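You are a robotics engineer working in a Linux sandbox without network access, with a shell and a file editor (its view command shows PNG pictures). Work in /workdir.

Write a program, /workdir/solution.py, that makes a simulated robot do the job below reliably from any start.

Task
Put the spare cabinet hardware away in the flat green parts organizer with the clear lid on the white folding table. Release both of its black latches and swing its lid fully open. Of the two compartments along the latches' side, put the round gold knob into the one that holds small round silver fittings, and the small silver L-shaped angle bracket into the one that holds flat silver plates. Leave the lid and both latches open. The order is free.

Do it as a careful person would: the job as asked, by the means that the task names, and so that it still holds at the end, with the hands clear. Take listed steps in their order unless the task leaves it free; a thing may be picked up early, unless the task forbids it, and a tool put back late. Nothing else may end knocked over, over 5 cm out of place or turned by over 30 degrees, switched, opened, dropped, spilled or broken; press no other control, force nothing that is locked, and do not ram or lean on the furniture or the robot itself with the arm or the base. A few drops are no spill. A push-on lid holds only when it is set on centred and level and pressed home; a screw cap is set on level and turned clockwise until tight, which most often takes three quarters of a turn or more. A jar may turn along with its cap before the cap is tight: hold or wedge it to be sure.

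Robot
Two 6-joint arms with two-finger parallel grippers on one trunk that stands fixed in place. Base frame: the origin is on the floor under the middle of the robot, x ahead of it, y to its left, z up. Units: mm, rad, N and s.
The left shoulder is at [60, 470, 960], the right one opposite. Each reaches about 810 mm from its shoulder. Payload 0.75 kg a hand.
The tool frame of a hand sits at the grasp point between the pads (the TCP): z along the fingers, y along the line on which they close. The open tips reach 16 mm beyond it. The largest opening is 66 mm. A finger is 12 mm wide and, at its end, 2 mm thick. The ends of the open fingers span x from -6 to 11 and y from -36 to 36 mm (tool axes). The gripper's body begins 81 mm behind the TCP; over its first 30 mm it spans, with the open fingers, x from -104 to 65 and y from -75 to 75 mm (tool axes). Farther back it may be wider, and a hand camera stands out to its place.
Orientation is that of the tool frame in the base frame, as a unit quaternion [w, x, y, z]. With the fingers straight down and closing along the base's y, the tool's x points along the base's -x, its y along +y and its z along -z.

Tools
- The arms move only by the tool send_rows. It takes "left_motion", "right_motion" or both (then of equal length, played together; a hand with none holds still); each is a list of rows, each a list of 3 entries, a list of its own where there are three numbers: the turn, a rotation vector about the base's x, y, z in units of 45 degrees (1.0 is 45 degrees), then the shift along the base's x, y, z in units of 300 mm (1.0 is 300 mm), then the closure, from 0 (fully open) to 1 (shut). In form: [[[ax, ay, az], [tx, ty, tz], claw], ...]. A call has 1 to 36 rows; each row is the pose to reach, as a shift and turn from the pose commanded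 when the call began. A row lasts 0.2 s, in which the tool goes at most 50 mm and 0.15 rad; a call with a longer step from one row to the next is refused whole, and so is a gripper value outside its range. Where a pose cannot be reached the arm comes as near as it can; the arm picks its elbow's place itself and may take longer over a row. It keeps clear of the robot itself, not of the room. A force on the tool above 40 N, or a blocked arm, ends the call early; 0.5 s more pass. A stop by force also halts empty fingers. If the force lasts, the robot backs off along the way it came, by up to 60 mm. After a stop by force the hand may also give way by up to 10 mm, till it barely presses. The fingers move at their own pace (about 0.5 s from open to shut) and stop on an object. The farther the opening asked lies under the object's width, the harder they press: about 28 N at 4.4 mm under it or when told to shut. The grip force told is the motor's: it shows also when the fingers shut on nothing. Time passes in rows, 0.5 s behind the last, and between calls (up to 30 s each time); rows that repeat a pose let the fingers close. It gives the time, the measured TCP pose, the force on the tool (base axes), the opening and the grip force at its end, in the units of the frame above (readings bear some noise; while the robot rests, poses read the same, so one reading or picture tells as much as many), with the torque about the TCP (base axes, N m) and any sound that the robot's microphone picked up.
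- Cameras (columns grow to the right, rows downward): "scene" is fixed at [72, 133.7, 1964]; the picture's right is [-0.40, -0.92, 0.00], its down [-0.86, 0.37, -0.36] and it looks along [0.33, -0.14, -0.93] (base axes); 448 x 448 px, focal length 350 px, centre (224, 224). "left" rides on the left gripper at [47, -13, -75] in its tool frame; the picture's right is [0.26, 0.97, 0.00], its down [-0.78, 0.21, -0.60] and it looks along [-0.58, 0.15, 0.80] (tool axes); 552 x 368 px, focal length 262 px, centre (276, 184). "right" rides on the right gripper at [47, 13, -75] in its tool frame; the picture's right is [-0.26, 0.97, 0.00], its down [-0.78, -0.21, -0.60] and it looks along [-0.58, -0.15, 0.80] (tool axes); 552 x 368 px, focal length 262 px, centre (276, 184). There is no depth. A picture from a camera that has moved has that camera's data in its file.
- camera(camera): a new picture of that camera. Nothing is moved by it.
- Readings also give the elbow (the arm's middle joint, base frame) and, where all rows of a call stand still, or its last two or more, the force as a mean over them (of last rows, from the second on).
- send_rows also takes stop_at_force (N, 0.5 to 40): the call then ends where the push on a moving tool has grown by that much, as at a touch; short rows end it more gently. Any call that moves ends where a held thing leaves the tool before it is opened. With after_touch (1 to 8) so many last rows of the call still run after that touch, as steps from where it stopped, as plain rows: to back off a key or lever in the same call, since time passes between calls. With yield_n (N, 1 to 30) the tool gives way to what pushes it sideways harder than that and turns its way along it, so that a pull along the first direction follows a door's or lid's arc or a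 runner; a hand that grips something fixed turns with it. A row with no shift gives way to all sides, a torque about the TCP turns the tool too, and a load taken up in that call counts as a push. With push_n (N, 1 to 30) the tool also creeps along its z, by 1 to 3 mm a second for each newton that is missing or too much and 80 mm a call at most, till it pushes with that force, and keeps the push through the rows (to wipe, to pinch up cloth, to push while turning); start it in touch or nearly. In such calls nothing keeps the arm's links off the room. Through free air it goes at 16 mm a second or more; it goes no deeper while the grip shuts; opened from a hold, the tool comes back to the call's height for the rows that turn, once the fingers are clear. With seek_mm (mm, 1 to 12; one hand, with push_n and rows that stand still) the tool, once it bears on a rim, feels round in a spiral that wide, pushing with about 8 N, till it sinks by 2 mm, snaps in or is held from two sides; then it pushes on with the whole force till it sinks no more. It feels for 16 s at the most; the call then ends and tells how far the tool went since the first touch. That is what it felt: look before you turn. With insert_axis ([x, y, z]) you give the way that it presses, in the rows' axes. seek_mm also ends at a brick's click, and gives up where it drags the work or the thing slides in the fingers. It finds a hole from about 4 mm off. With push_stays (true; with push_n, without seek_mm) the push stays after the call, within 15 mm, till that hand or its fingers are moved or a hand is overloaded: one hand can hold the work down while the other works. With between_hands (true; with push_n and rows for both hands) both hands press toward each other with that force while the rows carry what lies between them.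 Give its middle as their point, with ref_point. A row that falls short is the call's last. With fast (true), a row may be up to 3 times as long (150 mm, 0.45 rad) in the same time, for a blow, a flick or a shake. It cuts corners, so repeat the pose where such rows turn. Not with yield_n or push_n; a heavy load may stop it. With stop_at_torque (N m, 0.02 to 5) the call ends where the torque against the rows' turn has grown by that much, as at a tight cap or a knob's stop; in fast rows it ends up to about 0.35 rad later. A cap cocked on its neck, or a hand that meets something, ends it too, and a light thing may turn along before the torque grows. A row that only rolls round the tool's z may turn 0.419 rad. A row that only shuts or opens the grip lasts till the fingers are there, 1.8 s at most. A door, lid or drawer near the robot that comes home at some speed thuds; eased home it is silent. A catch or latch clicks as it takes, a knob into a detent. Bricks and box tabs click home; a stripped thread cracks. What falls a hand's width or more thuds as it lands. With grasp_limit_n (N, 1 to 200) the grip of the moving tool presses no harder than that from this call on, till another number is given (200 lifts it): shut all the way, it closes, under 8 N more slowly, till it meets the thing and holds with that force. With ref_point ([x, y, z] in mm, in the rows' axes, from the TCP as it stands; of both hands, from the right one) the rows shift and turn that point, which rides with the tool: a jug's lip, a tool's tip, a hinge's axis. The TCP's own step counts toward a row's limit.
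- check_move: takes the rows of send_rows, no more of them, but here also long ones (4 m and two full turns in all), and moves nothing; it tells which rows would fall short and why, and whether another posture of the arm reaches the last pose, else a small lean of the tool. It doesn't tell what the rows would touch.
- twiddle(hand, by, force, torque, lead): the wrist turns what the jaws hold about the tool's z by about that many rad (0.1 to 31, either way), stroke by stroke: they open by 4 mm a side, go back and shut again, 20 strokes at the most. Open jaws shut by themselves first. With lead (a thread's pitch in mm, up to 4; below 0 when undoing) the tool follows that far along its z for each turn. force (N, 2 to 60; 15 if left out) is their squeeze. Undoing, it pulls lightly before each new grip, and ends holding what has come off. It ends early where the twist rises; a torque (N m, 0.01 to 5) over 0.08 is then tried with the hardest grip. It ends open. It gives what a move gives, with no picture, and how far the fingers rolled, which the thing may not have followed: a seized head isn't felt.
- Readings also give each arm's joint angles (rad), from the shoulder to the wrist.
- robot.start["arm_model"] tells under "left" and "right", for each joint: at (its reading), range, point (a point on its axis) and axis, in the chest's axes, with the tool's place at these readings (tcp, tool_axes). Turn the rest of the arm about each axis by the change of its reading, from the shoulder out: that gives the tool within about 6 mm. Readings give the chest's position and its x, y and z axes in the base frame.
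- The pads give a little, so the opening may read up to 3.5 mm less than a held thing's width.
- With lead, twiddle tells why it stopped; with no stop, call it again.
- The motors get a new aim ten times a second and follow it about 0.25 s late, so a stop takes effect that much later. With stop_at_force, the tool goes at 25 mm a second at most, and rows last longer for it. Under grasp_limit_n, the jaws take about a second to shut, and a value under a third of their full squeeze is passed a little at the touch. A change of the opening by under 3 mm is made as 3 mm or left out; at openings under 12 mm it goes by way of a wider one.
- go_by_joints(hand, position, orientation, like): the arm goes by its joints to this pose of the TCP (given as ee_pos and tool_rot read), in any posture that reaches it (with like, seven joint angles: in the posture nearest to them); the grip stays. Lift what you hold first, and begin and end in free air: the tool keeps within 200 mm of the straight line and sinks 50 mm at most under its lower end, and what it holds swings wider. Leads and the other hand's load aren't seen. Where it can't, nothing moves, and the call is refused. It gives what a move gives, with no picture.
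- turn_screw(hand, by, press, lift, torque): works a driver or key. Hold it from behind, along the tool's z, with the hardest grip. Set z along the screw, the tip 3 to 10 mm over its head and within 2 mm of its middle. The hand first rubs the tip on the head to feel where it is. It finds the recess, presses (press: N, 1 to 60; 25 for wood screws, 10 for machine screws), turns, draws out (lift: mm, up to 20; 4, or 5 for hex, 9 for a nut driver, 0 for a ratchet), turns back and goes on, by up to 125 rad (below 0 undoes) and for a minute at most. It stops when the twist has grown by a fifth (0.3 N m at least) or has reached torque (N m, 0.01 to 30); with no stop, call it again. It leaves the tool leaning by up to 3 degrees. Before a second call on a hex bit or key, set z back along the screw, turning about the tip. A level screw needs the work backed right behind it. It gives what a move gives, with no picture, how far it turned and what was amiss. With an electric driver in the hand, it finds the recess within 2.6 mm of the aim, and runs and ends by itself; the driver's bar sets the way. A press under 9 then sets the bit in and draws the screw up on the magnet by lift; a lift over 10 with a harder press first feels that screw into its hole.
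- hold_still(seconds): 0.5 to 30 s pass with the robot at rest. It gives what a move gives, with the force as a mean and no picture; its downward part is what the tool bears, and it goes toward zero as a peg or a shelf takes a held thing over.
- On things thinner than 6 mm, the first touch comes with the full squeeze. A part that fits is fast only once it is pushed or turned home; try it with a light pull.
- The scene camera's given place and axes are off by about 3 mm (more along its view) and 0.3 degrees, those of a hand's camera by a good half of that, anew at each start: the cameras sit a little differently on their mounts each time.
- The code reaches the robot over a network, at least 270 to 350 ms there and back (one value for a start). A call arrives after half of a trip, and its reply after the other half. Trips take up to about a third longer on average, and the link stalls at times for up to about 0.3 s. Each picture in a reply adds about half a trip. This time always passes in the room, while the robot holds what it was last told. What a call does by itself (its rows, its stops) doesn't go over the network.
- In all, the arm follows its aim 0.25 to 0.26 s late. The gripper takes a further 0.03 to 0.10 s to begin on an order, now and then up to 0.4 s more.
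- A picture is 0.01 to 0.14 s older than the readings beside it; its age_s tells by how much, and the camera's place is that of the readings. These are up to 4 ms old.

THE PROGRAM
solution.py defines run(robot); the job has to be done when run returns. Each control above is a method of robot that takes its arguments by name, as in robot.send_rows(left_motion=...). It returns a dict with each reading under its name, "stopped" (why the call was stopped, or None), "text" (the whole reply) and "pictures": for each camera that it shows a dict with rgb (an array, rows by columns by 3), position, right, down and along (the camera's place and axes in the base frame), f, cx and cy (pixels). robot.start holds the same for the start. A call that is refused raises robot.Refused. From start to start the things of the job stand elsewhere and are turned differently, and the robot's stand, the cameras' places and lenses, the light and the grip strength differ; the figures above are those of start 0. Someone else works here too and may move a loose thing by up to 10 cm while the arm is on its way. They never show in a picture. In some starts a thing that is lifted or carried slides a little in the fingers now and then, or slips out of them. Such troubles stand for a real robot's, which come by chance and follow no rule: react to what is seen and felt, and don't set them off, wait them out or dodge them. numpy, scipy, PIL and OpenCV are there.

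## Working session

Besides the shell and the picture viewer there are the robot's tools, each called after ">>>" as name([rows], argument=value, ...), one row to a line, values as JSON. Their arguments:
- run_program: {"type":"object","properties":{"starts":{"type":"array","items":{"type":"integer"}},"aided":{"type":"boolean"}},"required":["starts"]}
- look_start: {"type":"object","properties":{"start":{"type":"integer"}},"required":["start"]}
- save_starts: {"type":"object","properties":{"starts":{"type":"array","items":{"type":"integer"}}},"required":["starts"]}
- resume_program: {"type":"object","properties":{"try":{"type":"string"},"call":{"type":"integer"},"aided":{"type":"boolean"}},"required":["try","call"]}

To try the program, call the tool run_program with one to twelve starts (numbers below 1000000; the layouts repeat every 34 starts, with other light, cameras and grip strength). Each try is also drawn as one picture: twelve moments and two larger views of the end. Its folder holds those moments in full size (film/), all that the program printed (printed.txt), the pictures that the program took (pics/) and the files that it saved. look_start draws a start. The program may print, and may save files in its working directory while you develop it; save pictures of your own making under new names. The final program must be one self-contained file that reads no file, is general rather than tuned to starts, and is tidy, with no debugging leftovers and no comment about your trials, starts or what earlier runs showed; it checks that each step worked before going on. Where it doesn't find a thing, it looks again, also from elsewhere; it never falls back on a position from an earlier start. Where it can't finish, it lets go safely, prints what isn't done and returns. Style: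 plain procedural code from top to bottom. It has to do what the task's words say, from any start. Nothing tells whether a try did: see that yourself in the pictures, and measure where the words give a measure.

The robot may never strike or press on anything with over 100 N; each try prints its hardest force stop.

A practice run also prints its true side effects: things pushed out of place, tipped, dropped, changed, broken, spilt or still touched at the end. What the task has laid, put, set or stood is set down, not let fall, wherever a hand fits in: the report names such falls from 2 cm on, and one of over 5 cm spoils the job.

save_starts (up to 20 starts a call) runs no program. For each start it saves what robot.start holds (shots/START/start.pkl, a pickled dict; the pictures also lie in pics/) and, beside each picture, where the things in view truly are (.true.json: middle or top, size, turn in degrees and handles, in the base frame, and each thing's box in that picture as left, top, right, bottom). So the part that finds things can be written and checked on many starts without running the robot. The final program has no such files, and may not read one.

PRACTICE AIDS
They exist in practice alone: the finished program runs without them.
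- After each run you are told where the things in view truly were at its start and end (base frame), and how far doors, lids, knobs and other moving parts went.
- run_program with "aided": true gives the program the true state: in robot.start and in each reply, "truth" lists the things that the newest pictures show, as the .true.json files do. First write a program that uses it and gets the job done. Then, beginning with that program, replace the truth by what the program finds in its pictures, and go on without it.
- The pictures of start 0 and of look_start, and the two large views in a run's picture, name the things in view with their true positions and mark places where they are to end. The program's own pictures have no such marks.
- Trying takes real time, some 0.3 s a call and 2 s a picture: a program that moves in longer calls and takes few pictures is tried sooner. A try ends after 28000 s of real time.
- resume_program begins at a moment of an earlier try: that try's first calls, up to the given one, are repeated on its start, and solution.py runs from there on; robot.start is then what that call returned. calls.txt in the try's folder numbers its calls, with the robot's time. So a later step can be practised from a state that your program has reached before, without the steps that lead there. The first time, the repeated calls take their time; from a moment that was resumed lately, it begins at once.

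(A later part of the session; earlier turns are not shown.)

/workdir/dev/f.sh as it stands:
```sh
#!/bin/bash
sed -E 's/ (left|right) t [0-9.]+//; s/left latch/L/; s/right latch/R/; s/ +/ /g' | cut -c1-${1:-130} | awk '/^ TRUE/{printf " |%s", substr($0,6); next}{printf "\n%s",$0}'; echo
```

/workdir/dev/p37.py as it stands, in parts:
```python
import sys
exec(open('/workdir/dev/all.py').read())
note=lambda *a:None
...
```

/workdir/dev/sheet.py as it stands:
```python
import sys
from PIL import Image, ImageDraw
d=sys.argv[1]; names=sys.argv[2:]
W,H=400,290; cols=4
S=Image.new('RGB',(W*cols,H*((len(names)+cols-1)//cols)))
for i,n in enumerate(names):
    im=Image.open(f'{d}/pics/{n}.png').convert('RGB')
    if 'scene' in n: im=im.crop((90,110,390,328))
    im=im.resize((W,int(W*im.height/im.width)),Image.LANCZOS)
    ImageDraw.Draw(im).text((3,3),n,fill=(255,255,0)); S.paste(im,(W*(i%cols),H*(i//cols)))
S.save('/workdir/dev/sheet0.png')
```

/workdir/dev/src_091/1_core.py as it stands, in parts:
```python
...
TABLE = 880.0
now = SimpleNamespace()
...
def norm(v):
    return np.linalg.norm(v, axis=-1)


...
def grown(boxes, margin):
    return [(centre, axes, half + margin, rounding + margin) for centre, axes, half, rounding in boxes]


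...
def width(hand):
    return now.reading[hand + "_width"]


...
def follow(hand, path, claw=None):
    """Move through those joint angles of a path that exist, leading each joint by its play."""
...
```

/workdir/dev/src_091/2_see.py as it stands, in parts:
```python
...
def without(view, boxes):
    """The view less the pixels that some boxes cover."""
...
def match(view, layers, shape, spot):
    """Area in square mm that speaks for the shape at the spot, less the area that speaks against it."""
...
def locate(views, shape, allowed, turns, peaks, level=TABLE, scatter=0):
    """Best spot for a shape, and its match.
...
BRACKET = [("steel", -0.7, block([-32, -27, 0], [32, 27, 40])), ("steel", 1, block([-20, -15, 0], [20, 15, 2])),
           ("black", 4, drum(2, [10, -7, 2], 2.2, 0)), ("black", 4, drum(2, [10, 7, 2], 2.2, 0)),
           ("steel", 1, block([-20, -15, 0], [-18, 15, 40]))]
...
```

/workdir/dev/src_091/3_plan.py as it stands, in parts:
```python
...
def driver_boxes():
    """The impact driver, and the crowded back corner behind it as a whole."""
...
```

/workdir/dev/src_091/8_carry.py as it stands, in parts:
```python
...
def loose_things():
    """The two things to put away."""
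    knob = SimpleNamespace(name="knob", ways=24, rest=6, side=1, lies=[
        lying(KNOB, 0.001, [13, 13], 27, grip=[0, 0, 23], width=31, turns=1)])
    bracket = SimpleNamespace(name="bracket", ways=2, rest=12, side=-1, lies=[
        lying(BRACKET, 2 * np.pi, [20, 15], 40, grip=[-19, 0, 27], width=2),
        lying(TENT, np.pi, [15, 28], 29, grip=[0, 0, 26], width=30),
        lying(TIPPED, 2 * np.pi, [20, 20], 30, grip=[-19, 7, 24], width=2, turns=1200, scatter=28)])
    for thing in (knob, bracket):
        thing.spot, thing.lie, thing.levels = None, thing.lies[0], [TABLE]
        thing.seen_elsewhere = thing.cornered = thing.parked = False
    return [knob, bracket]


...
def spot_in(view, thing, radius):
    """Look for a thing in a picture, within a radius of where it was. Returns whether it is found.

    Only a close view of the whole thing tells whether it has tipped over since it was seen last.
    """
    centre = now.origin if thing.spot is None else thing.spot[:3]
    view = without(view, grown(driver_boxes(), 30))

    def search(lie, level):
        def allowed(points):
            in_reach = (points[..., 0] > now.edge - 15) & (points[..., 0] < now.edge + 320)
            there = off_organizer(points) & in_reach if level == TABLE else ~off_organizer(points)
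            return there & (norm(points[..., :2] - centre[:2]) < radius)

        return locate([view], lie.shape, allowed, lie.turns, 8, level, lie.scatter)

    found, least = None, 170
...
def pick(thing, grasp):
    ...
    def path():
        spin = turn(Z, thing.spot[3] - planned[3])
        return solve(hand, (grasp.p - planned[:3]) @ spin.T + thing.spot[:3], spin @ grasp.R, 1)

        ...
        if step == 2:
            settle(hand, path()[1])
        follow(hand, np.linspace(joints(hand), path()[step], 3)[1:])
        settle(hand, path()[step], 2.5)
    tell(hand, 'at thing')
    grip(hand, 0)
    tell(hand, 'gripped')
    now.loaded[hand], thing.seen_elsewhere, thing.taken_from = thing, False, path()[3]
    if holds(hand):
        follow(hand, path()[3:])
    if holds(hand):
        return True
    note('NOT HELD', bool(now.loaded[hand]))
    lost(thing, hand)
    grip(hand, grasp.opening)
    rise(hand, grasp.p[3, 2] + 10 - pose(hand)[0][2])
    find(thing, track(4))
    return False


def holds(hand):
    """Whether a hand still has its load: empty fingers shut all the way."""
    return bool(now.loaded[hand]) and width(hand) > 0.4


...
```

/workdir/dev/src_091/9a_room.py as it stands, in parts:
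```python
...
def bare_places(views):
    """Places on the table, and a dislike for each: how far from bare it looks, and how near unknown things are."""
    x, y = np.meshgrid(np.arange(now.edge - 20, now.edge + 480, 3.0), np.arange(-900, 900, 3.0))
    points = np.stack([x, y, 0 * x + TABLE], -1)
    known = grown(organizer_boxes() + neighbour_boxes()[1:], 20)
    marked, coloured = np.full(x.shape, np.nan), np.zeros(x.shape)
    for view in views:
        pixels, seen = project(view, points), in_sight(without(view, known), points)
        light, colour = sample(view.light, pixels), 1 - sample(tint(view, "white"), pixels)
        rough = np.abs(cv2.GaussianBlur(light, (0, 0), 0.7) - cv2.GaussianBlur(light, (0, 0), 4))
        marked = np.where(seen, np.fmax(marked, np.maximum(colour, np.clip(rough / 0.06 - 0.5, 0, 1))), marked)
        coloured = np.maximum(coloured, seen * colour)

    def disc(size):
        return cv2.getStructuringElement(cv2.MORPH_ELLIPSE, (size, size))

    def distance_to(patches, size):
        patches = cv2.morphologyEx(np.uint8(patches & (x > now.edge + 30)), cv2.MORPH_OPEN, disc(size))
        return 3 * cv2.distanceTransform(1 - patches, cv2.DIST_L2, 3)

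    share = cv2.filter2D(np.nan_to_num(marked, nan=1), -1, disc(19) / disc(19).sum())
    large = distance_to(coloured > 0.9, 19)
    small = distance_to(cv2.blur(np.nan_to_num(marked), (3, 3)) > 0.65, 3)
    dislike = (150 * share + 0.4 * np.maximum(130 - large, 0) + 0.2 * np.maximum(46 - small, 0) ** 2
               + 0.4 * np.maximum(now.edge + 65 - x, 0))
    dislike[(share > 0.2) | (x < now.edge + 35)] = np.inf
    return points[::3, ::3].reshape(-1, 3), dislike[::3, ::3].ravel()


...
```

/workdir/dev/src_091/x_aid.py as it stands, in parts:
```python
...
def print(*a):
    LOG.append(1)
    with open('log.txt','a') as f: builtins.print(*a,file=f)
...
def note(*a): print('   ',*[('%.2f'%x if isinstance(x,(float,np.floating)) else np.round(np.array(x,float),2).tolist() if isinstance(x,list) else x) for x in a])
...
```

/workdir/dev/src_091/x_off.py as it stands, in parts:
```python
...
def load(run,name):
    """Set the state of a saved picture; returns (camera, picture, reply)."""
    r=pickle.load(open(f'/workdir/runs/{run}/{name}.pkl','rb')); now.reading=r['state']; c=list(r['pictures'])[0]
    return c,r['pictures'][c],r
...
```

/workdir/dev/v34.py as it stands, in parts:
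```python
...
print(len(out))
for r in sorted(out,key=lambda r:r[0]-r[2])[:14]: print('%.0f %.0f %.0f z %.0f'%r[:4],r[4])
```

View /workdir/runs/091_start5103/film.png

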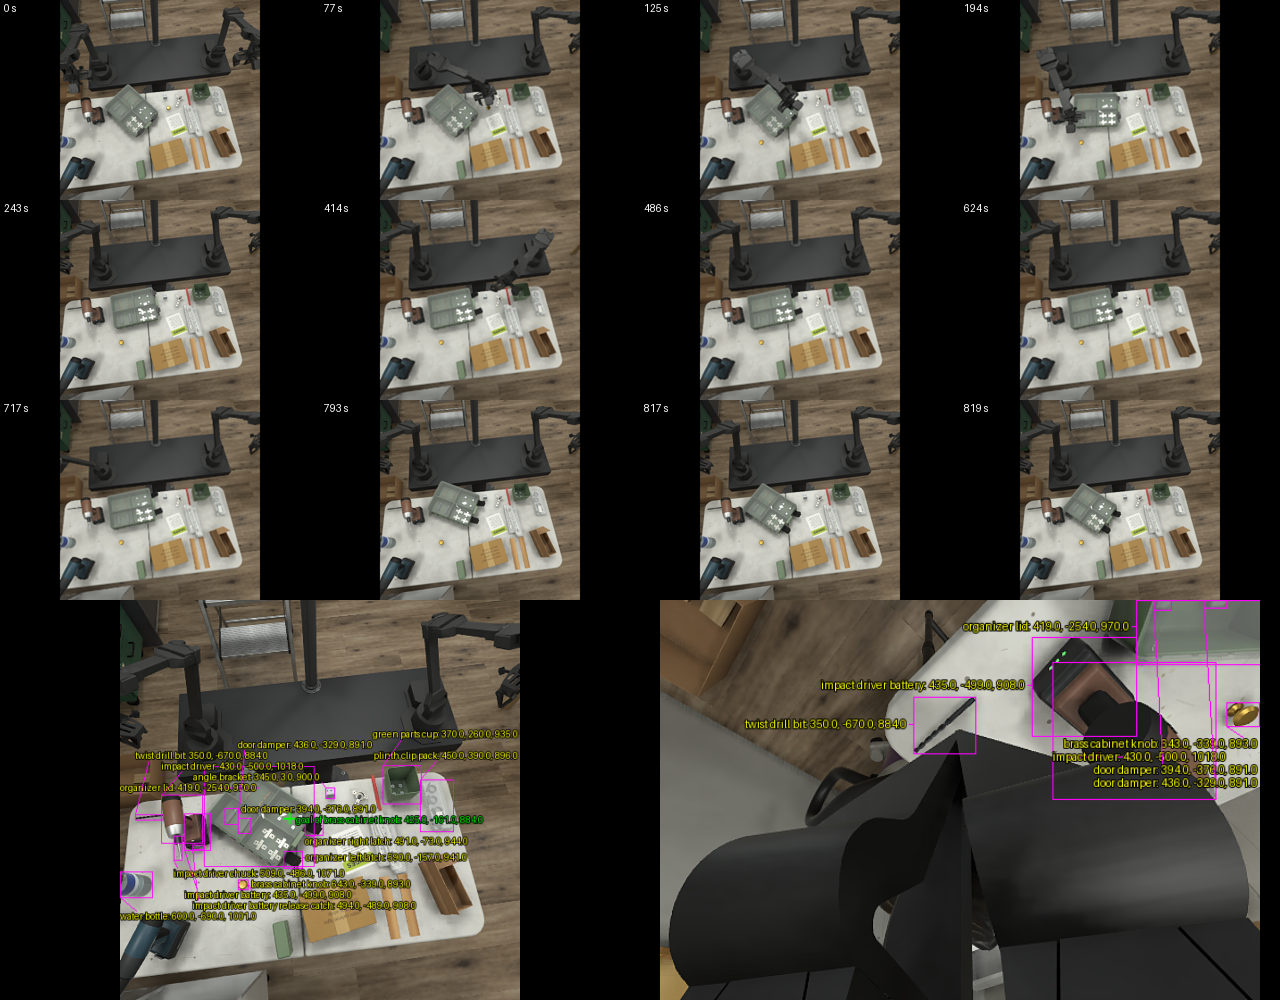

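```bash
cd /workdir && grep -n "def locate" -A42 src/2_see.py; ls runs/091_start5124/pics | grep png | head -24 | tr '\n' ' '; python - <<'EOF'
import re,glob,numpy as np
rows=[]
for f in sorted(glob.glob('runs/0[4-9]*/log.txt')):
    cur=None
    for l in open(f):
        if ' carry ' in l: w=l.split(); cur=dict(f=f[5:-8],thing=w[1],tilt=float(w[4]),lost=False)
        m=re.match(r'gripped (left|right) t ([\d.]+) tip \[(.*?)\].* w ([\d.]+)',l)
        if m and cur: cur=dict(cur,z=float(m[3].split()[2]),w=float(m[4])); rows.append(cur)
        if ('LOST' in l or 'NOT HELD' in l) and cur and 'w' in cur: cur['lost']=l.strip()[:50]
for t in ('knob','bracket'):
    R=[r for r in rows if r['thing']==t]; print(t,len(R),np.percentile([r['w'] for r in R],[0,5,15,50,90,100]))
    for r in R:
        if r['lost'] or t=='knob' and r['w']<25: print('  ',r['f'],r['tilt'],r['z'],r['w'],r['lost'])
EOF
```

```text
148:def locate(views, shape, allowed, turns, peaks, level=TABLE, scatter=0):
149-    """Best spot for a shape, and its match.
150-
151-    A shape lists convex parts (tint, weight, corners), painted in this order. The first one
152-    is a halo in which the thing's main tint counts against it. The search starts
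153-    at the tint's peaks, scattered round them for a thin shape.
154-    """
155-    name, extent = shape[0][0], np.ptp(shape[0][2][:, :2], axis=0).min()
156-    spots, fields = [], []
157-    starts = np.random.default_rng(0).uniform(-scatter, scatter, (turns, 2))
158-    for view in views:
159-        tints = {part[0]: tint(view, part[0]) for part in shape}
160-        layers = [weight * (tints[part] - (0.35 if weight > 0 else 0)) for part, weight, _ in shape]
161-        fields.append(np.stack([0 * view.clear] + layers) * view.clear)
162-        x, y = np.meshgrid(np.arange(200, 720, 4.0), np.arange(-720, 720, 4.0))
163-        points = np.stack([x, y, 0 * x + level + shape[-1][2][:, 2].mean()], -1)
164-        seen = sample(tints[name], project(view, points)) * in_sight(view, points) * allowed(points)
165-        heat = cv2.GaussianBlur(seen, (0, 0), extent / 24) - 0.7 * cv2.GaussianBlur(seen, (0, 0), extent / 8)
166-        for _ in range(peaks):
167-            here = points.reshape(-1, 3)[heat.argmax()]
168-            spots += [[*(here[:2] + starts[k]), level, 2 * np.pi * k / turns] for k in range(turns)]
169-            heat[norm(points - here) < extent / 2] = -1
170-
171-    def value(spot):
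172-        if not allowed(spot[:3]):
173-            return -1e6
174-        return sum(match(view, layers, shape, spot) for view, layers in zip(views, fields))
175-
176-    found = [(value(spot), spot) for spot in np.array(spots)]
177-    for keep, scale in ((48, 1), (16, 0.5), (8, 0.25), (4, 0.1), (2, 0.04)):
178-        found = sorted(found, key=lambda pair: -pair[0])[:keep]
179-        steps = scale * np.diag([extent / 7, extent / 7, 0, 0.3])[[0, 1, 3]]
180-        for step in np.tile(np.vstack([steps, -steps]), (3, 1)):
181-            found = [max(pair, (value(pair[1] + step), pair[1] + step), key=lambda pair: pair[0]) for pair in found]
182-    return max(found, key=lambda pair: pair[0])[::-1]
183-
184-
185-ORGANIZER = [("case", -0.7, block([-185, -145, 0], [185, 145, 95])),
186-             ("case", 1, block([-158, -118, 0], [158, 118, 95]))]
187-DRIVER = [("brown", -0.3, block([-75, -50, 185], [75, 50, 197])), ("black", 0.5, block([-50, -37, 0], [60, 37, 40])),
188-          ("brown", 0.5, block([-42, -30, 45], [52, 30, 56])), ("brown", 0, block([-25, -17, 56], [30, 17, 165])),
189-          ("black", 1, drum(0, [-56, 0, 191], 29, 8)), ("brown", -1, drum(0, [50, 0, 191], 28, 14)),
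190-          ("brown", 1, drum(0, [-6, 0, 191], 31, 41))]
000_left.png 000_right.png 000_scene.png 001_scene.png 005_scene.png 006_scene.png 007_scene.png 009_right.png 012_right.png 014_right.png 018_left.png 021_left.png 024_left.png 035_left.png 041_left.png 044_scene.png 046_left.png 049_left.png 051_left.png 053_left.png 056_left.png 058_left.png 063_right.png 066_right.png knob 195 [ 0.    1.5  26.2  28.1  29.26 35.4 ]
   040_start20 -24.0 890.3 1.5 LOST bracket [354.8  88.4 995.9]
   040_start20 -24.0 892.3 1.5 LOST bracket [357.5  88.5 991.5]
   040_start20 -24.0 888.7 1.5 LOST bracket [359.6  85.6 996.1]
   040_start20 -24.0 891.1 1.5 LOST bracket [358.9  87.9 995.9]
   040_start20 -24.0 896.6 1.5 LOST bracket [359.3  87.3 998.2]
   040_start25 -16.0 894.6 1.9 LOST bracket [349.3 101.5 995.7]
   040_start25 -16.0 889.0 1.4 LOST bracket [350.1 102.  991.4]
   040_start25 -16.0 891.9 1.4 LOST bracket [348.   99.5 994. ]
   040_start25 -16.0 887.1 1.4 LOST bracket [347.1 100.2 995.4]
   040_start25 -16.0 889.9 1.4 LOST bracket [348.  102.  995.2]
   040_start25 -16.0 892.5 1.4 LOST bracket [347.2 102.4 993.1]
   041_start17 8.0 887.9 28.4 LOST knob [ 475.6   77.7 1001.1]
   041_start20 32.0 882.0 26.8 LOST knob [412.8  59.5 977.9]
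   041_start20 24.0 889.8 24.9 LOST knob [375.  -93.2 997. ]
   041_start25 16.0 887.4 28.1 LOST knob [470.8 -62.6 993.7]
   042_start10 0.0 882.4 27.0 LOST knob [ 318.7 -180.3 1001.7]
   042_start20 32.0 892.0 28.5 LOST knob [409.3  64.1 979.9]
   042_start20 24.0 889.0 27.0 LOST knob [380.6 -91.  997. ]
   042_start25 24.0 892.5 28.6 LOST knob [459.6 -94.9 994.7]
   043_start32 8.0 888.9 28.6 LOST knob [500.5 127.8 986.3]
   043_start33 24.0 882.1 25.7 LOST knob [ 488.6 -175.7  993. ]
   048_start58 -24.0 882.5 0.0 LOST knob [487.5 255.1 897.3]
   054_start2055 32.0 891.6 27.9 LOST knob [ 339.9   66.6 1031. ]
   054_start2055 32.0 893.6 24.3 LOST knob [342.6 209.4 959.1]
   069_start4104 24.0 889.6 29.3 LOST knob [489.8 250.7 960.2]
   069_start4104 32.0 985.2 28.4 LOST knob [ 406.7   23.4 1051. ]
   070_start4081 0.0 886.2 28.8 LOST knob [ 372.2  128.3 1007.9]
   070_start4081 0.0 902.6 0.0 LOST knob [377.4 147.8 917.6]
   085_start4088 32.0 890.3 28.6 LOST knob [333.2 125.3 942.3]
   087_start4103 32.0 886.2 26.1 LOST knob [414.8  75.4 937.4]
   091_start5124 24.0 881.8 23.0 LOST knob [ 404.7   24.5 1032.6]
   091_start5125 16.0 887.5 28.4 LOST knob [404.6  61.  955.3]
bracket 183 [ 0.   0.   1.2  1.4  1.5 28.6]
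   041_start25 -16.0 894.2 1.4 LOST bracket [316.5  60.5 985.2]
   042_start1 -8.0 894.9 1.5 LOST bracket [ 357.7   62.  1001.5]
   042_start10 -16.0 888.8 1.4 LOST bracket [ 344.6 -290.  1004.2]
   042_start11 -16.0 888.9 1.1 LOST bracket [ 452.8  111.8 1004.6]
   042_start11 0.0 900.1 0.0 LOST bracket [355.8 115.2 915.1]
   042_start11 0.0 900.6 0.0 LOST bracket [360.  125.4 915.6]
   042_start11 0.0 899.4 0.0 LOST bracket [368.7 112.  914.1]
   042_start11 16.0 898.7 0.0 LOST bracket [375.4 170.7 912.4]
   042_start11 -8.0 901.1 0.0 LOST bracket [372.8 119.9 916.3]
   042_start11 0.0 900.1 0.0 LOST bracket [375.2 119.6 915.1]
   042_start11 0.0 900.1 0.0 LOST bracket [371.1 103.5 914.8]
   042_start11 0.0 899.7 0.0 LOST bracket [374.1 105.  914.4]
   042_start11 0.0 900.0 0.0 LOST bracket [375.3 114.2 915. ]
   042_start11 8.0 902.9 0.0 LOST bracket [361.8 171.5 917.3]
   042_start11 8.0 902.6 0.0 LOST bracket [364.9 171.5 916.9]
   042_start11 0.0 899.4 0.0 LOST bracket [341.6 110.8 914.5]
   042_start11 8.0 899.4 0.0 LOST bracket [352.7 127.7 913.9]
   042_start17 -24.0 890.6 1.3 LOST bracket [413.8   0.9 999.6]
   043_start37 -8.0 980.2 0.0 LOST bracket [ 475.4 -210.9  995.4]
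   043_start37 8.0 899.0 0.0 LOST bracket [ 487.9 -274.5  913.5]
   043_start37 8.0 899.8 0.0 LOST bracket [ 506.  -258.6  914.1]
   043_start37 8.0 899.6 0.0 LOST bracket [ 504.7 -263.3  913.9]
```

```bash
cd /workdir && python dev/sheet.py runs/091_start5124/pics 021_left 024_left 035_left 041_left 2>&1 | tail -2; sed -n '18,40p' runs/091_start5124/calls.txt | tr '\n' ';'; grep -n "^KNOB" -A4 src/2_see.py; python - <<'EOF'
import re,glob,numpy as np
rows=[]
for f in sorted(glob.glob('runs/0[5-9]*/log.txt')+glob.glob('runs/04[5-9]*/log.txt')):
    cur=None
    for l in open(f):
        if ' carry ' in l: w=l.split(); cur=dict(f=f[5:-8],thing=w[1],tilt=abs(float(w[4])),lost=False)
        m=re.match(r'gripped (left|right) t ([\d.]+) tip \[(.*?)\].* w ([\d.]+)',l)
        if m and cur: cur=dict(cur,z=float(m[3].split()[2]),w=float(m[4])); rows.append(cur)
        if ('LOST' in l or 'NOT HELD' in l) and cur and 'w' in cur: cur['lost']=True
R=[r for r in rows if r['thing']=='knob' and r['z']<895 and r['w']>5]
for lo,hi in((0,9),(9,21),(21,28),(28,50)):
    S=sorted([r for r in R if lo<=r['tilt']<hi],key=lambda r:r['z'])
    print(lo,hi,len(S),' '.join('%.0f:%.1f%s'%(r['z']-880,r['w'],'*'*r['lost']) for r in S))
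EOF
```

```text
    fp = builtins.open(filename, "rb")
FileNotFoundError: [Errno 2] No such file or directory: 'runs/091_start5124/pics/pics/021_left.png'
18 75.6 s send_rows;19 76.6 s send_rows;20 76.9 s camera;21 78.2 s send_rows;22 79.3 s send_rows;23 80.5 s send_rows;24 81.5 s send_rows;25 82.5 s send_rows;26 84.2 s send_rows;27 85.4 s send_rows;28 88.9 s send_rows;29 89.2 s camera;30 90.5 s send_rows;31 92.3 s send_rows;32 93.3 s go_by_joints;33 94.5 s send_rows;34 94.8 s camera;35 99.4 s send_rows;36 99.7 s camera;37 104.6 s send_rows;38 104.9 s camera;39 106.7 s send_rows;40 107.0 s camera;193:KNOB = [("gold", -1, drum(2, [0, 0, 14], 32, 14)), ("gold", -0.2, drum(2, [0, 0, 14], 20, 14)),
194-        ("gold", 1, drum(2, [0, 0, 3], 10, 3)), ("gold", 1, drum(2, [0, 0, 21], 15, 5))]
195-BRACKET = [("steel", -0.7, block([-32, -27, 0], [32, 27, 40])), ("steel", 1, block([-20, -15, 0], [20, 15, 2])),
196-           ("black", 4, drum(2, [10, -7, 2], 2.2, 0)), ("black", 4, drum(2, [10, 7, 2], 2.2, 0)),
197-           ("steel", 1, block([-20, -15, 0], [-18, 15, 40]))]
0 9 54 3:26.9 4:25.5 4:26.2 4:27.3 4:26.2 5:26.4 5:26.0 5:26.8 5:25.9 5:27.8 5:26.5 5:25.8 6:29.2 6:26.1 6:26.7 6:25.8 6:28.3 6:28.8* 6:27.6 6:27.1 6:28.0 6:28.6 6:26.6 7:28.5 7:29.3 7:28.8 7:27.5 7:29.0 7:28.3 7:28.7 7:26.9 7:27.3 8:27.1 8:28.9 8:28.7 8:28.5 8:29.0 8:29.0 8:26.9 8:28.4 8:28.6 9:28.6 9:28.3 9:28.5 9:29.4 10:29.3 10:28.6 10:28.6 10:28.9 10:29.0 10:28.9 10:28.8 10:29.4 13:28.4
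9 21 33 2:27.0 3:26.4 3:27.6 4:28.0 4:28.9 4:26.3 5:27.7 6:28.8 6:28.7 6:28.1 6:28.3 7:27.2 7:29.8 7:27.4 7:27.3 7:27.6 8:28.4* 8:27.7 8:27.3 8:27.8 9:28.5 10:27.2 10:27.5 10:29.3 10:27.2 10:28.8 11:28.3 12:27.2 12:29.4 12:28.3 12:28.2 13:28.2 14:28.8
21 28 30 2:23.0* 3:27.0 4:28.0 5:27.9 6:26.9 6:27.7 6:26.7 6:29.2 7:26.0 7:28.1 7:25.7 7:28.2 8:29.3 8:28.1 8:29.1 8:28.6 8:29.5 8:28.1 9:27.7 9:29.4 9:27.9 9:28.4 9:28.3 9:26.0 10:29.3* 10:29.4 10:27.5 10:28.2 11:28.8 12:28.6
28 50 18 2:26.3 3:26.9 4:26.4 4:26.7 5:26.0 6:26.2 6:25.9 6:26.1* 6:26.6 7:26.4 7:27.4 10:27.5 10:28.6* 11:30.8 12:27.9* 12:30.0 14:24.3* 14:28.8
```

View /workdir/dev/sheet0.png

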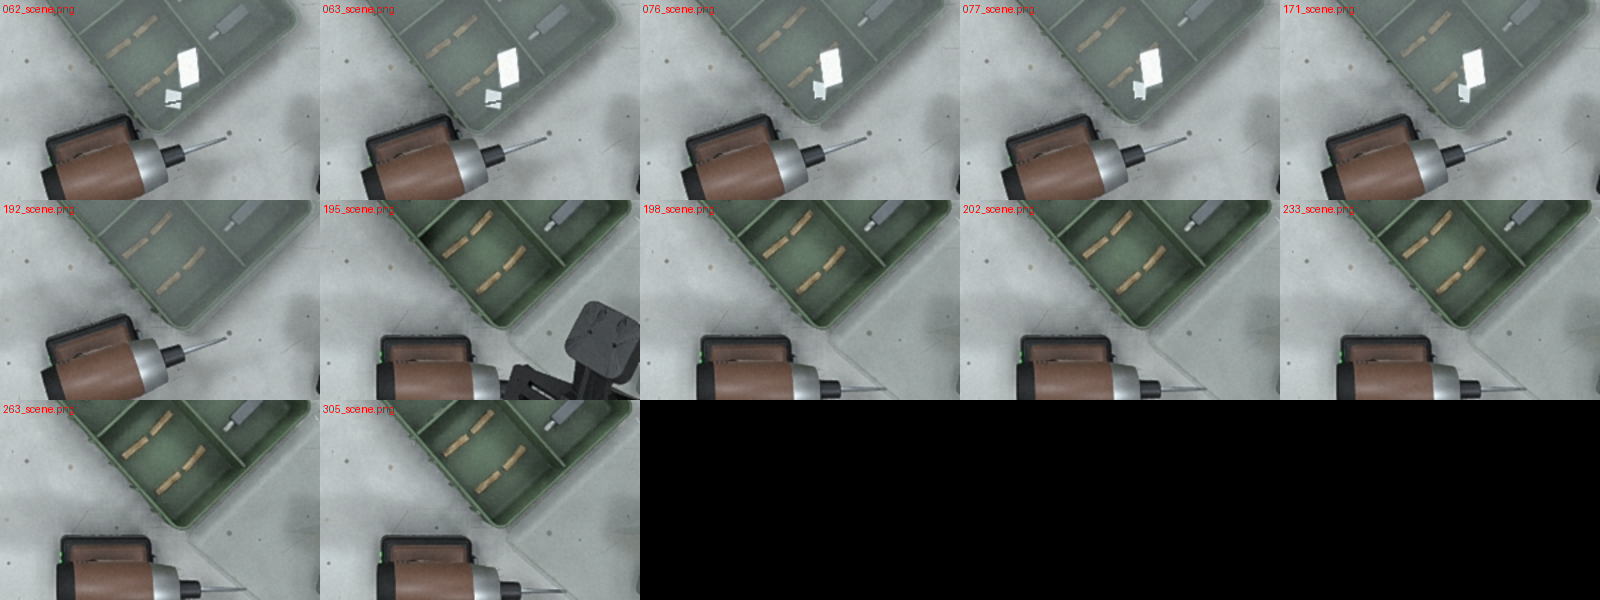

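```bash
cd /workdir && python dev/sheet.py runs/091_start5124 021_left 024_left 035_left 041_left 2>&1 | tail -2; python - <<'EOF'
import re,glob,numpy as np
# width at grip against width at put
for f in sorted(glob.glob('runs/0[5-9]*/log.txt')):
    g=None
    for l in open(f):
        m=re.match(r'(gripped|put) (left|right) t ([\d.]+) tip .* w ([\d.]+)',l)
        if m and m[1]=='gripped': g=float(m[4])
        elif m and g and g>10 and abs(float(m[4])-g)>0.7: print(f[5:-8],g,m[4])
EOF
grep -v "^ *File\|~~~\|\^\^" runs/091_start5125/log.txt | dev/f.sh 170 | grep -B5 -A4 "LOST\|stopped" | cut -c1-140
```

```text
054_start2055 27.9 0.0
054_start2055 24.3 0.0
065_start2101 29.8 28.8
065_start2102 27.5 29.0
068_start2073 28.0 28.8
068_start3084 27.2 26.3
069_start1057 28.1 29.1
069_start4104 28.4 0.0
070_start4081 28.8 0.0
070_start4085 26.1 27.0
085_start4097 27.6 26.7
087_start4103 27.4 26.4
091_start5124 23.0 0.0
091_start5125 27.7 26.8
 spot knob [405.4 62.6 880. 0.1] 479.92 
 spot knob [406.3 62.1 880. -0. ] 404.75 
at thing tip [ -7.3 -174.3 886.9] F [-14.9, 15.1, -1.6] w 56.0 
gripped tip [ -8.1 -174.7 887.5] F [-12.4, 12.7, 0.1] w 28.4 
 NOT HELD False
 LOST knob [404.6 61. 955.3]
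 above 0.84 [ 0. -0. -0. -0.4]
 spot knob [404. 72. 880. 0.1] 469.90 
 carry knob left 9.11 16.00 [308.9 -27.2 975. 0.5]
 spot knob [401.7 75.3 880. 0.4] 483.07 
```

View /workdir/dev/sheet0.png

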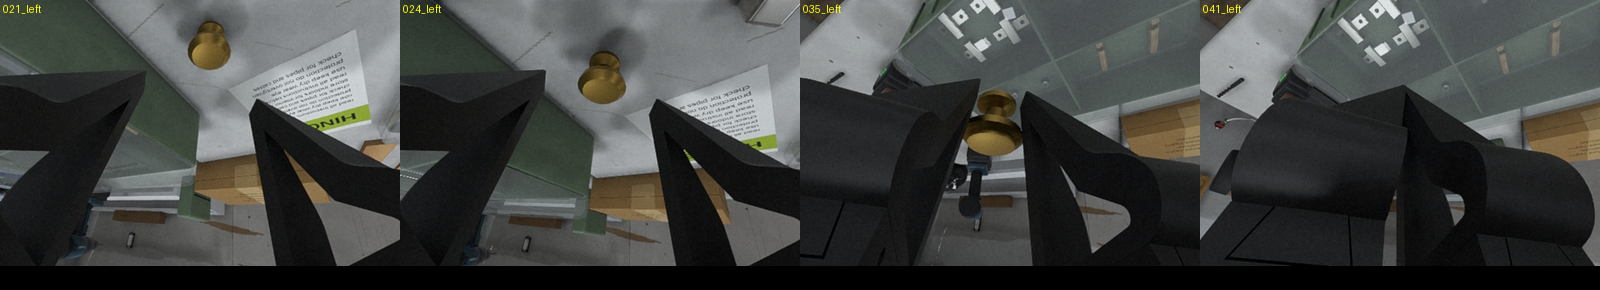

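```bash
cd /workdir && python - <<'EOF'
def sub(p,a,b):
    s=open(p).read(); assert s.count(a)==1,(p,a); open(p,'w').write(s.replace(a,b))
sub('src/8_carry.py','''    if holds(hand):
        follow(hand, path()[3:])
    if holds(hand):
        return True
    note('NOT HELD', bool(now.loaded[hand]))
''','''    # A round thing that is pinched off its middle reads too narrow and won't stay, so it is pinched anew.
    if holds(hand) and width(hand) < lie.width - 5.8 and thing.regrips < 3:
        thing.regrips += 1
    elif holds(hand):
        follow(hand, path()[3:])
        if holds(hand):
            return True
    note('NOT HELD', bool(now.loaded[hand]))
''')
sub('src/8_carry.py','''        thing.spot, thing.lie, thing.levels = None, thing.lies[0], [TABLE]
''','''        thing.spot, thing.lie, thing.levels, thing.regrips = None, thing.lies[0], [TABLE], 0
''')
sub('src/8_carry.py','''    view = without(view, grown(driver_boxes(), 30))

    def search''','''    far = now.edge + 320 if thing.spot is None else max(now.edge + 320, centre[0] + 110)
    view = without(view, grown(driver_boxes(), 30))

    def search''')
sub('src/8_carry.py','(points[..., 0] < now.edge + 320)','(points[..., 0] < far)')
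sub('src/2_see.py','np.arange(200, 720, 4.0), np.arange(-720, 720, 4.0)','np.arange(200, 780, 4.0), np.arange(-720, 720, 4.0)')
sub('src/9a_room.py','''    dislike[(share > 0.2) | (x < now.edge + 35)] = np.inf
''','''    dislike[(share > 0.2) | (x < now.edge + 35) | (x > 730) | (np.abs(y) > 680)] = np.inf
''')
EOF
grep -h "better place" runs/0[4-9]*/log.txt | sed 's/\[/ /;s/\]/ /' | awk '$5!="None"{printf "%d,%d ",$5,$6}' | tr ' ' '\n' | sort -t, -k1,1n | tail -12 | tr '\n' ' '; echo; echo 5115; grep -v "^ *File\|~~~\|\^\^" runs/091_start5115/log.txt | dev/f.sh 130 | grep -v "^ sight\|^open\|^set\|^pressed\|^lean\|^leave\|^shut\|angles\|above\|to tab\|-1000000" | grep -n "bracket\|knob\|Setback\|thing\|gripped\|put" | head -90
```

```text
636,555 638,-342 638,360 640,369 642,360 650,495 661,-255 661,-255 661,-285 666,660 666,660 693,504 
5115
4: spot knob [298.3 152.9 880. 0.4] 332.38 
5: spot bracket [267.7 214.3 880. 3.1] 783.90 
7: delivery knob 59.10
8: better place knob 59.89 [ 425. -486. 880.] [1.1 1.1 1.1 1.1 1.1 1.1 1.1 1.1]
9: delivery bracket 7.26
27: spot knob [298.3 152.9 880. 0.4] 337.85 
28: spot bracket [267. 216.8 880. 2.9] 817.94 
30: delivery knob 30.48
31: delivery bracket 11.61
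41: spot knob [298.3 152.9 880. 0.4] 340.11 
42: spot bracket [267. 216. 880. 3.] 821.41 
43: carry bracket left 11.49 24.00 [395. -32. 884. 0.8]
44: spot bracket [273.6 211.2 880. -0.1] 529.85 
45: spot bracket [264.4 210.2 880. 1.6] 432.50 tent
46: carry bracket left 8.44 16.00 [398.4 -18.4 884. 0.5]
47: spot bracket [269.2 212.7 880. 3. ] 1005.86 
48: spot bracket [278.9 217.5 880. 4.6] 599.95 tent
49: carry bracket left 10.42 16.00 [398.4 -18.4 884. 0.3]
50: spot bracket [267.8 213.1 880. 3. ] 736.16 
51: spot bracket [273.5 211.2 880. 1.5] 563.16 tent
52: spot bracket [273.9 211.1 880. 6.2] 571.30 
53: spot bracket [265.2 211.8 880. 1.5] 481.95 tent
54: carry bracket left 8.50 16.00 [398.4 -18.4 884. 0.5]
55: spot bracket [269.6 211.3 880. 3. ] 1007.14 
56: spot bracket [278.8 216.5 880. 4.6] 568.87 tent
57: carry bracket left 10.42 16.00 [398.4 -18.4 884. 0.3]
58: spot bracket [272. 212. 880. 6.2] 708.82 
59: spot bracket [272.4 211.1 880. 1.5] 549.34 tent
60: carry bracket left 8.49 16.00 [398.4 -18.4 884. 0.5]
61: spot bracket [268.9 211.6 880. 3. ] 1002.62 
62: spot bracket [278.4 215.8 880. 4.5] 554.34 tent
63: carry bracket left 10.44 16.00 [398.4 -18.4 884. 0.3]
64: spot bracket [267.1 212.8 880. 3. ] 733.02 
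65: spot bracket [272. 211.2 880. 1.5] 554.92 tent
66: spot bracket [273.6 211.1 880. -0.1] 592.57 
67: spot bracket [264.9 211.7 880. 1.5] 489.44 tent
68: carry bracket left 8.51 16.00 [398.4 -18.4 884. 0.5]
69: spot bracket [268.4 211.6 880. 3. ] 1022.04 
70: spot bracket [277.6 217.6 880. 4.6] 562.36 tent
71:Setback: the bracket can't be picked up.
74: put_away(thing)
75: carried = carry(thing, lambda: compartment(thing))
76: raise Trouble(f"the {thing.name} can't be picked up")
77:<run_path>.Trouble: the bracket can't be picked up
81: spot knob [298.3 152.9 880. 0.4] 348.32 
82: spot bracket [268.1 216. 880. 3. ] 811.87 
83: carry bracket left 10.48 16.00 [398.6 -18.4 884. 0.3]
84: spot bracket [269.3 212.1 880. 3. ] 643.93 
85: spot bracket [264.6 211.8 880. 1.5] 500.13 tent
86: spot bracket [273.5 211.8 880. -0.1] 593.16 
87: spot bracket [263.8 212.1 880. 1.5] 510.65 tent
88: carry bracket left 8.54 16.00 [398.6 -18.4 884. 0.5]
89: spot bracket [269.2 212.7 880. 3.1] 954.84 
90: spot bracket [278.7 218.1 880. 4.6] 536.68 tent
91: carry bracket left 10.43 16.00 [398.6 -18.4 884. 0.3]
92: spot bracket [267.1 212. 880. 3. ] 722.22 
93: spot bracket [273.6 210.5 880. 1.5] 575.14 tent
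94: spot bracket [268.1 212.5 880. 3. ] 601.77 
95: spot bracket [263.5 212.1 880. 1.5] 500.98 tent
96:at thing tip [ 238.6 -270.3 895.1] F [0.2, 1.5, -8.8] w 27.0 
97:gripped tip [ 239.4 -269. 896.5] F [0.2, 1.0, -1.4] w 1.5 
98:put tip [ 88. -56.8 905.8] F [-13.9, 18.4, -3.2] w 1.5  | L 60 R 60 lid 103 moved [-42.6 -9. ] 0.7
99: spot bracket [397.9 -18.9 884. 6.5] 811.13 
100: spot bracket [391.2 -20. 884. 1.8] 688.39 tent
101: carry knob right 27.17 32.00 [ 366.3 -142.6 884. 0.8]
102: spot knob [297.4 146.6 880. 0. ] 499.56 
103: spot knob [299.5 150.3 880. -0.2] 541.96 
104:at thing tip [ 209.5 -216.6 886.6] F [11.8, 28.3, -0.9] w 55.9 
105:gripped tip [ 212.2 -215.1 887.1] F [7.6, 21.3, -0.1] w 27.4 
106:put tip [ 73.5 46. 903. ] F [-0.5, 1.4, -9.3] w 27.4  | L 60 R 60 lid 103 moved [-42.6 -9. ] 0.7
107: spot knob [ 367.1 -138.3 884. 0.4] 422.70 
```

```bash
cd /workdir && ls runs/0[6-9]*/spot*.pkl | wc -l; grep -n "def view_of" -A22 src/2_see.py | head -40; cat > dev/p38.py <<'EOF'
import sys,inspect,os
exec(open('/workdir/dev/all.py').read())
src=open('/workdir/src/2_see.py').read(); src=src[src.index('def locate'):src.index('ORGANIZER = [')]
exec(src.replace('def locate(views, shape, allowed, turns, peaks, level=TABLE, scatter=0)','def locate2(views, shape, allowed, turns, peaks, level, scatter, yaw)').replace('if not allowed(spot[:3]):','if not allowed(spot[:3]) or np.cos(spot[3]-yaw)<0.3:'))
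files=sorted(glob.glob('/workdir/runs/0[6-9]*/spot*.pkl'))[int(sys.argv[1])::2]
for f in files:
    d=pickle.load(open(f,'rb')); x=d['true']
    if not x or abs(x['centre'][2]-900)>1.5 or d['levels']!=[TABLE]: continue
    v=SimpleNamespace(**{k:(a.astype('float32') if getattr(a,'dtype',None)==np.float16 else a) for k,a in d['view'].items()})
    c=np.array(x['centre'][:2]); yaw=np.radians(x['yaw'])
    al=lambda p:norm(p[...,:2]-c)<35
    a=locate2([v],BRACKET,al,12,4,TABLE,0,yaw); b=locate2([v],BRACKET,al,12,4,TABLE,0,yaw+np.pi)
    builtins.print(f[14:],int(v.close),'%.0f %.0f %.0f'%(a[1],b[1],a[1]-b[1]),flush=True)
EOF
export OMP_NUM_THREADS=1; (timeout 500 python dev/p38.py 0 > dev/a0.txt 2>&1 & timeout 500 python dev/p38.py 1 > dev/a1.txt 2>&1; wait); cat dev/a0.txt dev/a1.txt | sort > dev/a.txt; wc -l dev/a.txt; tail -2 dev/a.txt; awk '$5<30 && ($3>170||$4>170)' dev/a.txt | head -50
```

```text
743
21:def view_of(camera, picture):
22-    """A picture with its camera, the pixels that no arm covers, and its tints against the white table."""
23-    arms = {hand: body(hand, joints(hand), width(hand)) for hand in HANDS}
24-    if camera == "scene":
25-        eye, axes = np.array(picture["position"]), camera_axes(picture)
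26-    else:
27-        (p, R), (place, axes) = pose(camera), mount(camera)
28-        eye, axes = p + R @ place, R @ axes
29-        arms[camera] = arms[camera][0][:FINGERS], arms[camera][1][:FINGERS] - 8
30-    logs = np.log(picture["rgb"].astype(np.float32) + 20)
31-    view = SimpleNamespace(eye=eye, axes=axes, f=picture["f"], size=np.array(logs.shape[1::-1]),
32-                           centre=np.array([picture["cx"], picture["cy"]]) - 0.5, close=camera != "scene")
33-    pixels = coarse_pixels(view)
34-    centres, radii = (np.concatenate(part) for part in zip(*arms.values()))
35-    along = rays(view, pixels) @ (centres - eye).T
36-    clear = ~np.any((norm(centres - eye) ** 2 - along ** 2 < (radii + 10) ** 2) & (along > 0), -1)
37-    view.clear = cv2.resize(clear.astype(np.float32), view.size.tolist())
38-    on_table = clear & np.all(np.abs(on_level(view, pixels, TABLE)[..., :2] - [480, 0]) < [200, 500], -1)
39-    colours = sample(logs, pixels[on_table if on_table.sum() > 200 else clear])
40-    level, unclipped = np.percentile(colours.mean(-1), 85), colours[colours.max(-1) < np.log(270)]
41-    white = np.median(unclipped[unclipped.mean(-1) >= min(level - 0.17, np.percentile(unclipped.mean(-1), 95))], 0)
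42-    logs -= white - white.mean() + level
43-    logs[picture["rgb"].min(-1) > 249] = 0
634 dev/a.txt
091_start5133/spot105.pkl 1 746 595 151
091_start5133/spot107.pkl 1 601 492 109
065_start2077/spot008.pkl 0 522 497 25
065_start2085/spot008.pkl 0 410 401 9
065_start2098/spot158.pkl 1 452 450 2
065_start2098/spot166.pkl 1 486 529 -43
065_start2098/spot174.pkl 1 499 504 -5
065_start2098/spot180.pkl 1 481 462 19
065_start2098/spot182.pkl 1 513 502 10
065_start2105/spot008.pkl 0 398 497 -99
068_start3063/spot153.pkl 0 191 170 22
068_start3063/spot218.pkl 0 208 186 23
068_start3071/spot110.pkl 0 330 306 25
068_start3071/spot138.pkl 0 310 299 11
068_start3077/spot166.pkl 1 349 325 25
068_start3084/spot155.pkl 0 258 449 -191
068_start3091/spot008.pkl 0 360 416 -56
069_start1057/spot143.pkl 0 440 469 -29
069_start1057/spot184.pkl 0 418 457 -39
069_start4091/spot108.pkl 0 332 318 14
070_start4086/spot008.pkl 0 482 455 27
070_start4086/spot069.pkl 0 481 466 15
085_start4082/spot149.pkl 0 252 324 -72
085_start4093/spot008.pkl 0 445 426 19
085_start4093/spot097.pkl 0 421 408 12
085_start4093/spot124.pkl 0 397 406 -9
085_start4093/spot133.pkl 0 424 413 12
085_start4094/spot104.pkl 0 391 388 3
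085_start4094/spot131.pkl 0 384 386 -2
085_start4100/spot008.pkl 0 509 494 16
085_start4100/spot094.pkl 0 512 486 26
091_start5113/spot008.pkl 0 402 403 -0
091_start5113/spot095.pkl 0 407 379 28
091_start5113/spot122.pkl 0 382 372 10
091_start5115/spot105.pkl 1 504 529 -25
091_start5115/spot111.pkl 1 735 705 29
091_start5115/spot113.pkl 1 566 572 -6
091_start5115/spot119.pkl 1 731 709 22
091_start5115/spot127.pkl 1 587 591 -4
091_start5115/spot141.pkl 1 644 623 21
091_start5115/spot143.pkl 1 607 593 14
091_start5115/spot149.pkl 1 722 712 10
091_start5115/spot151.pkl 1 605 597 8
```

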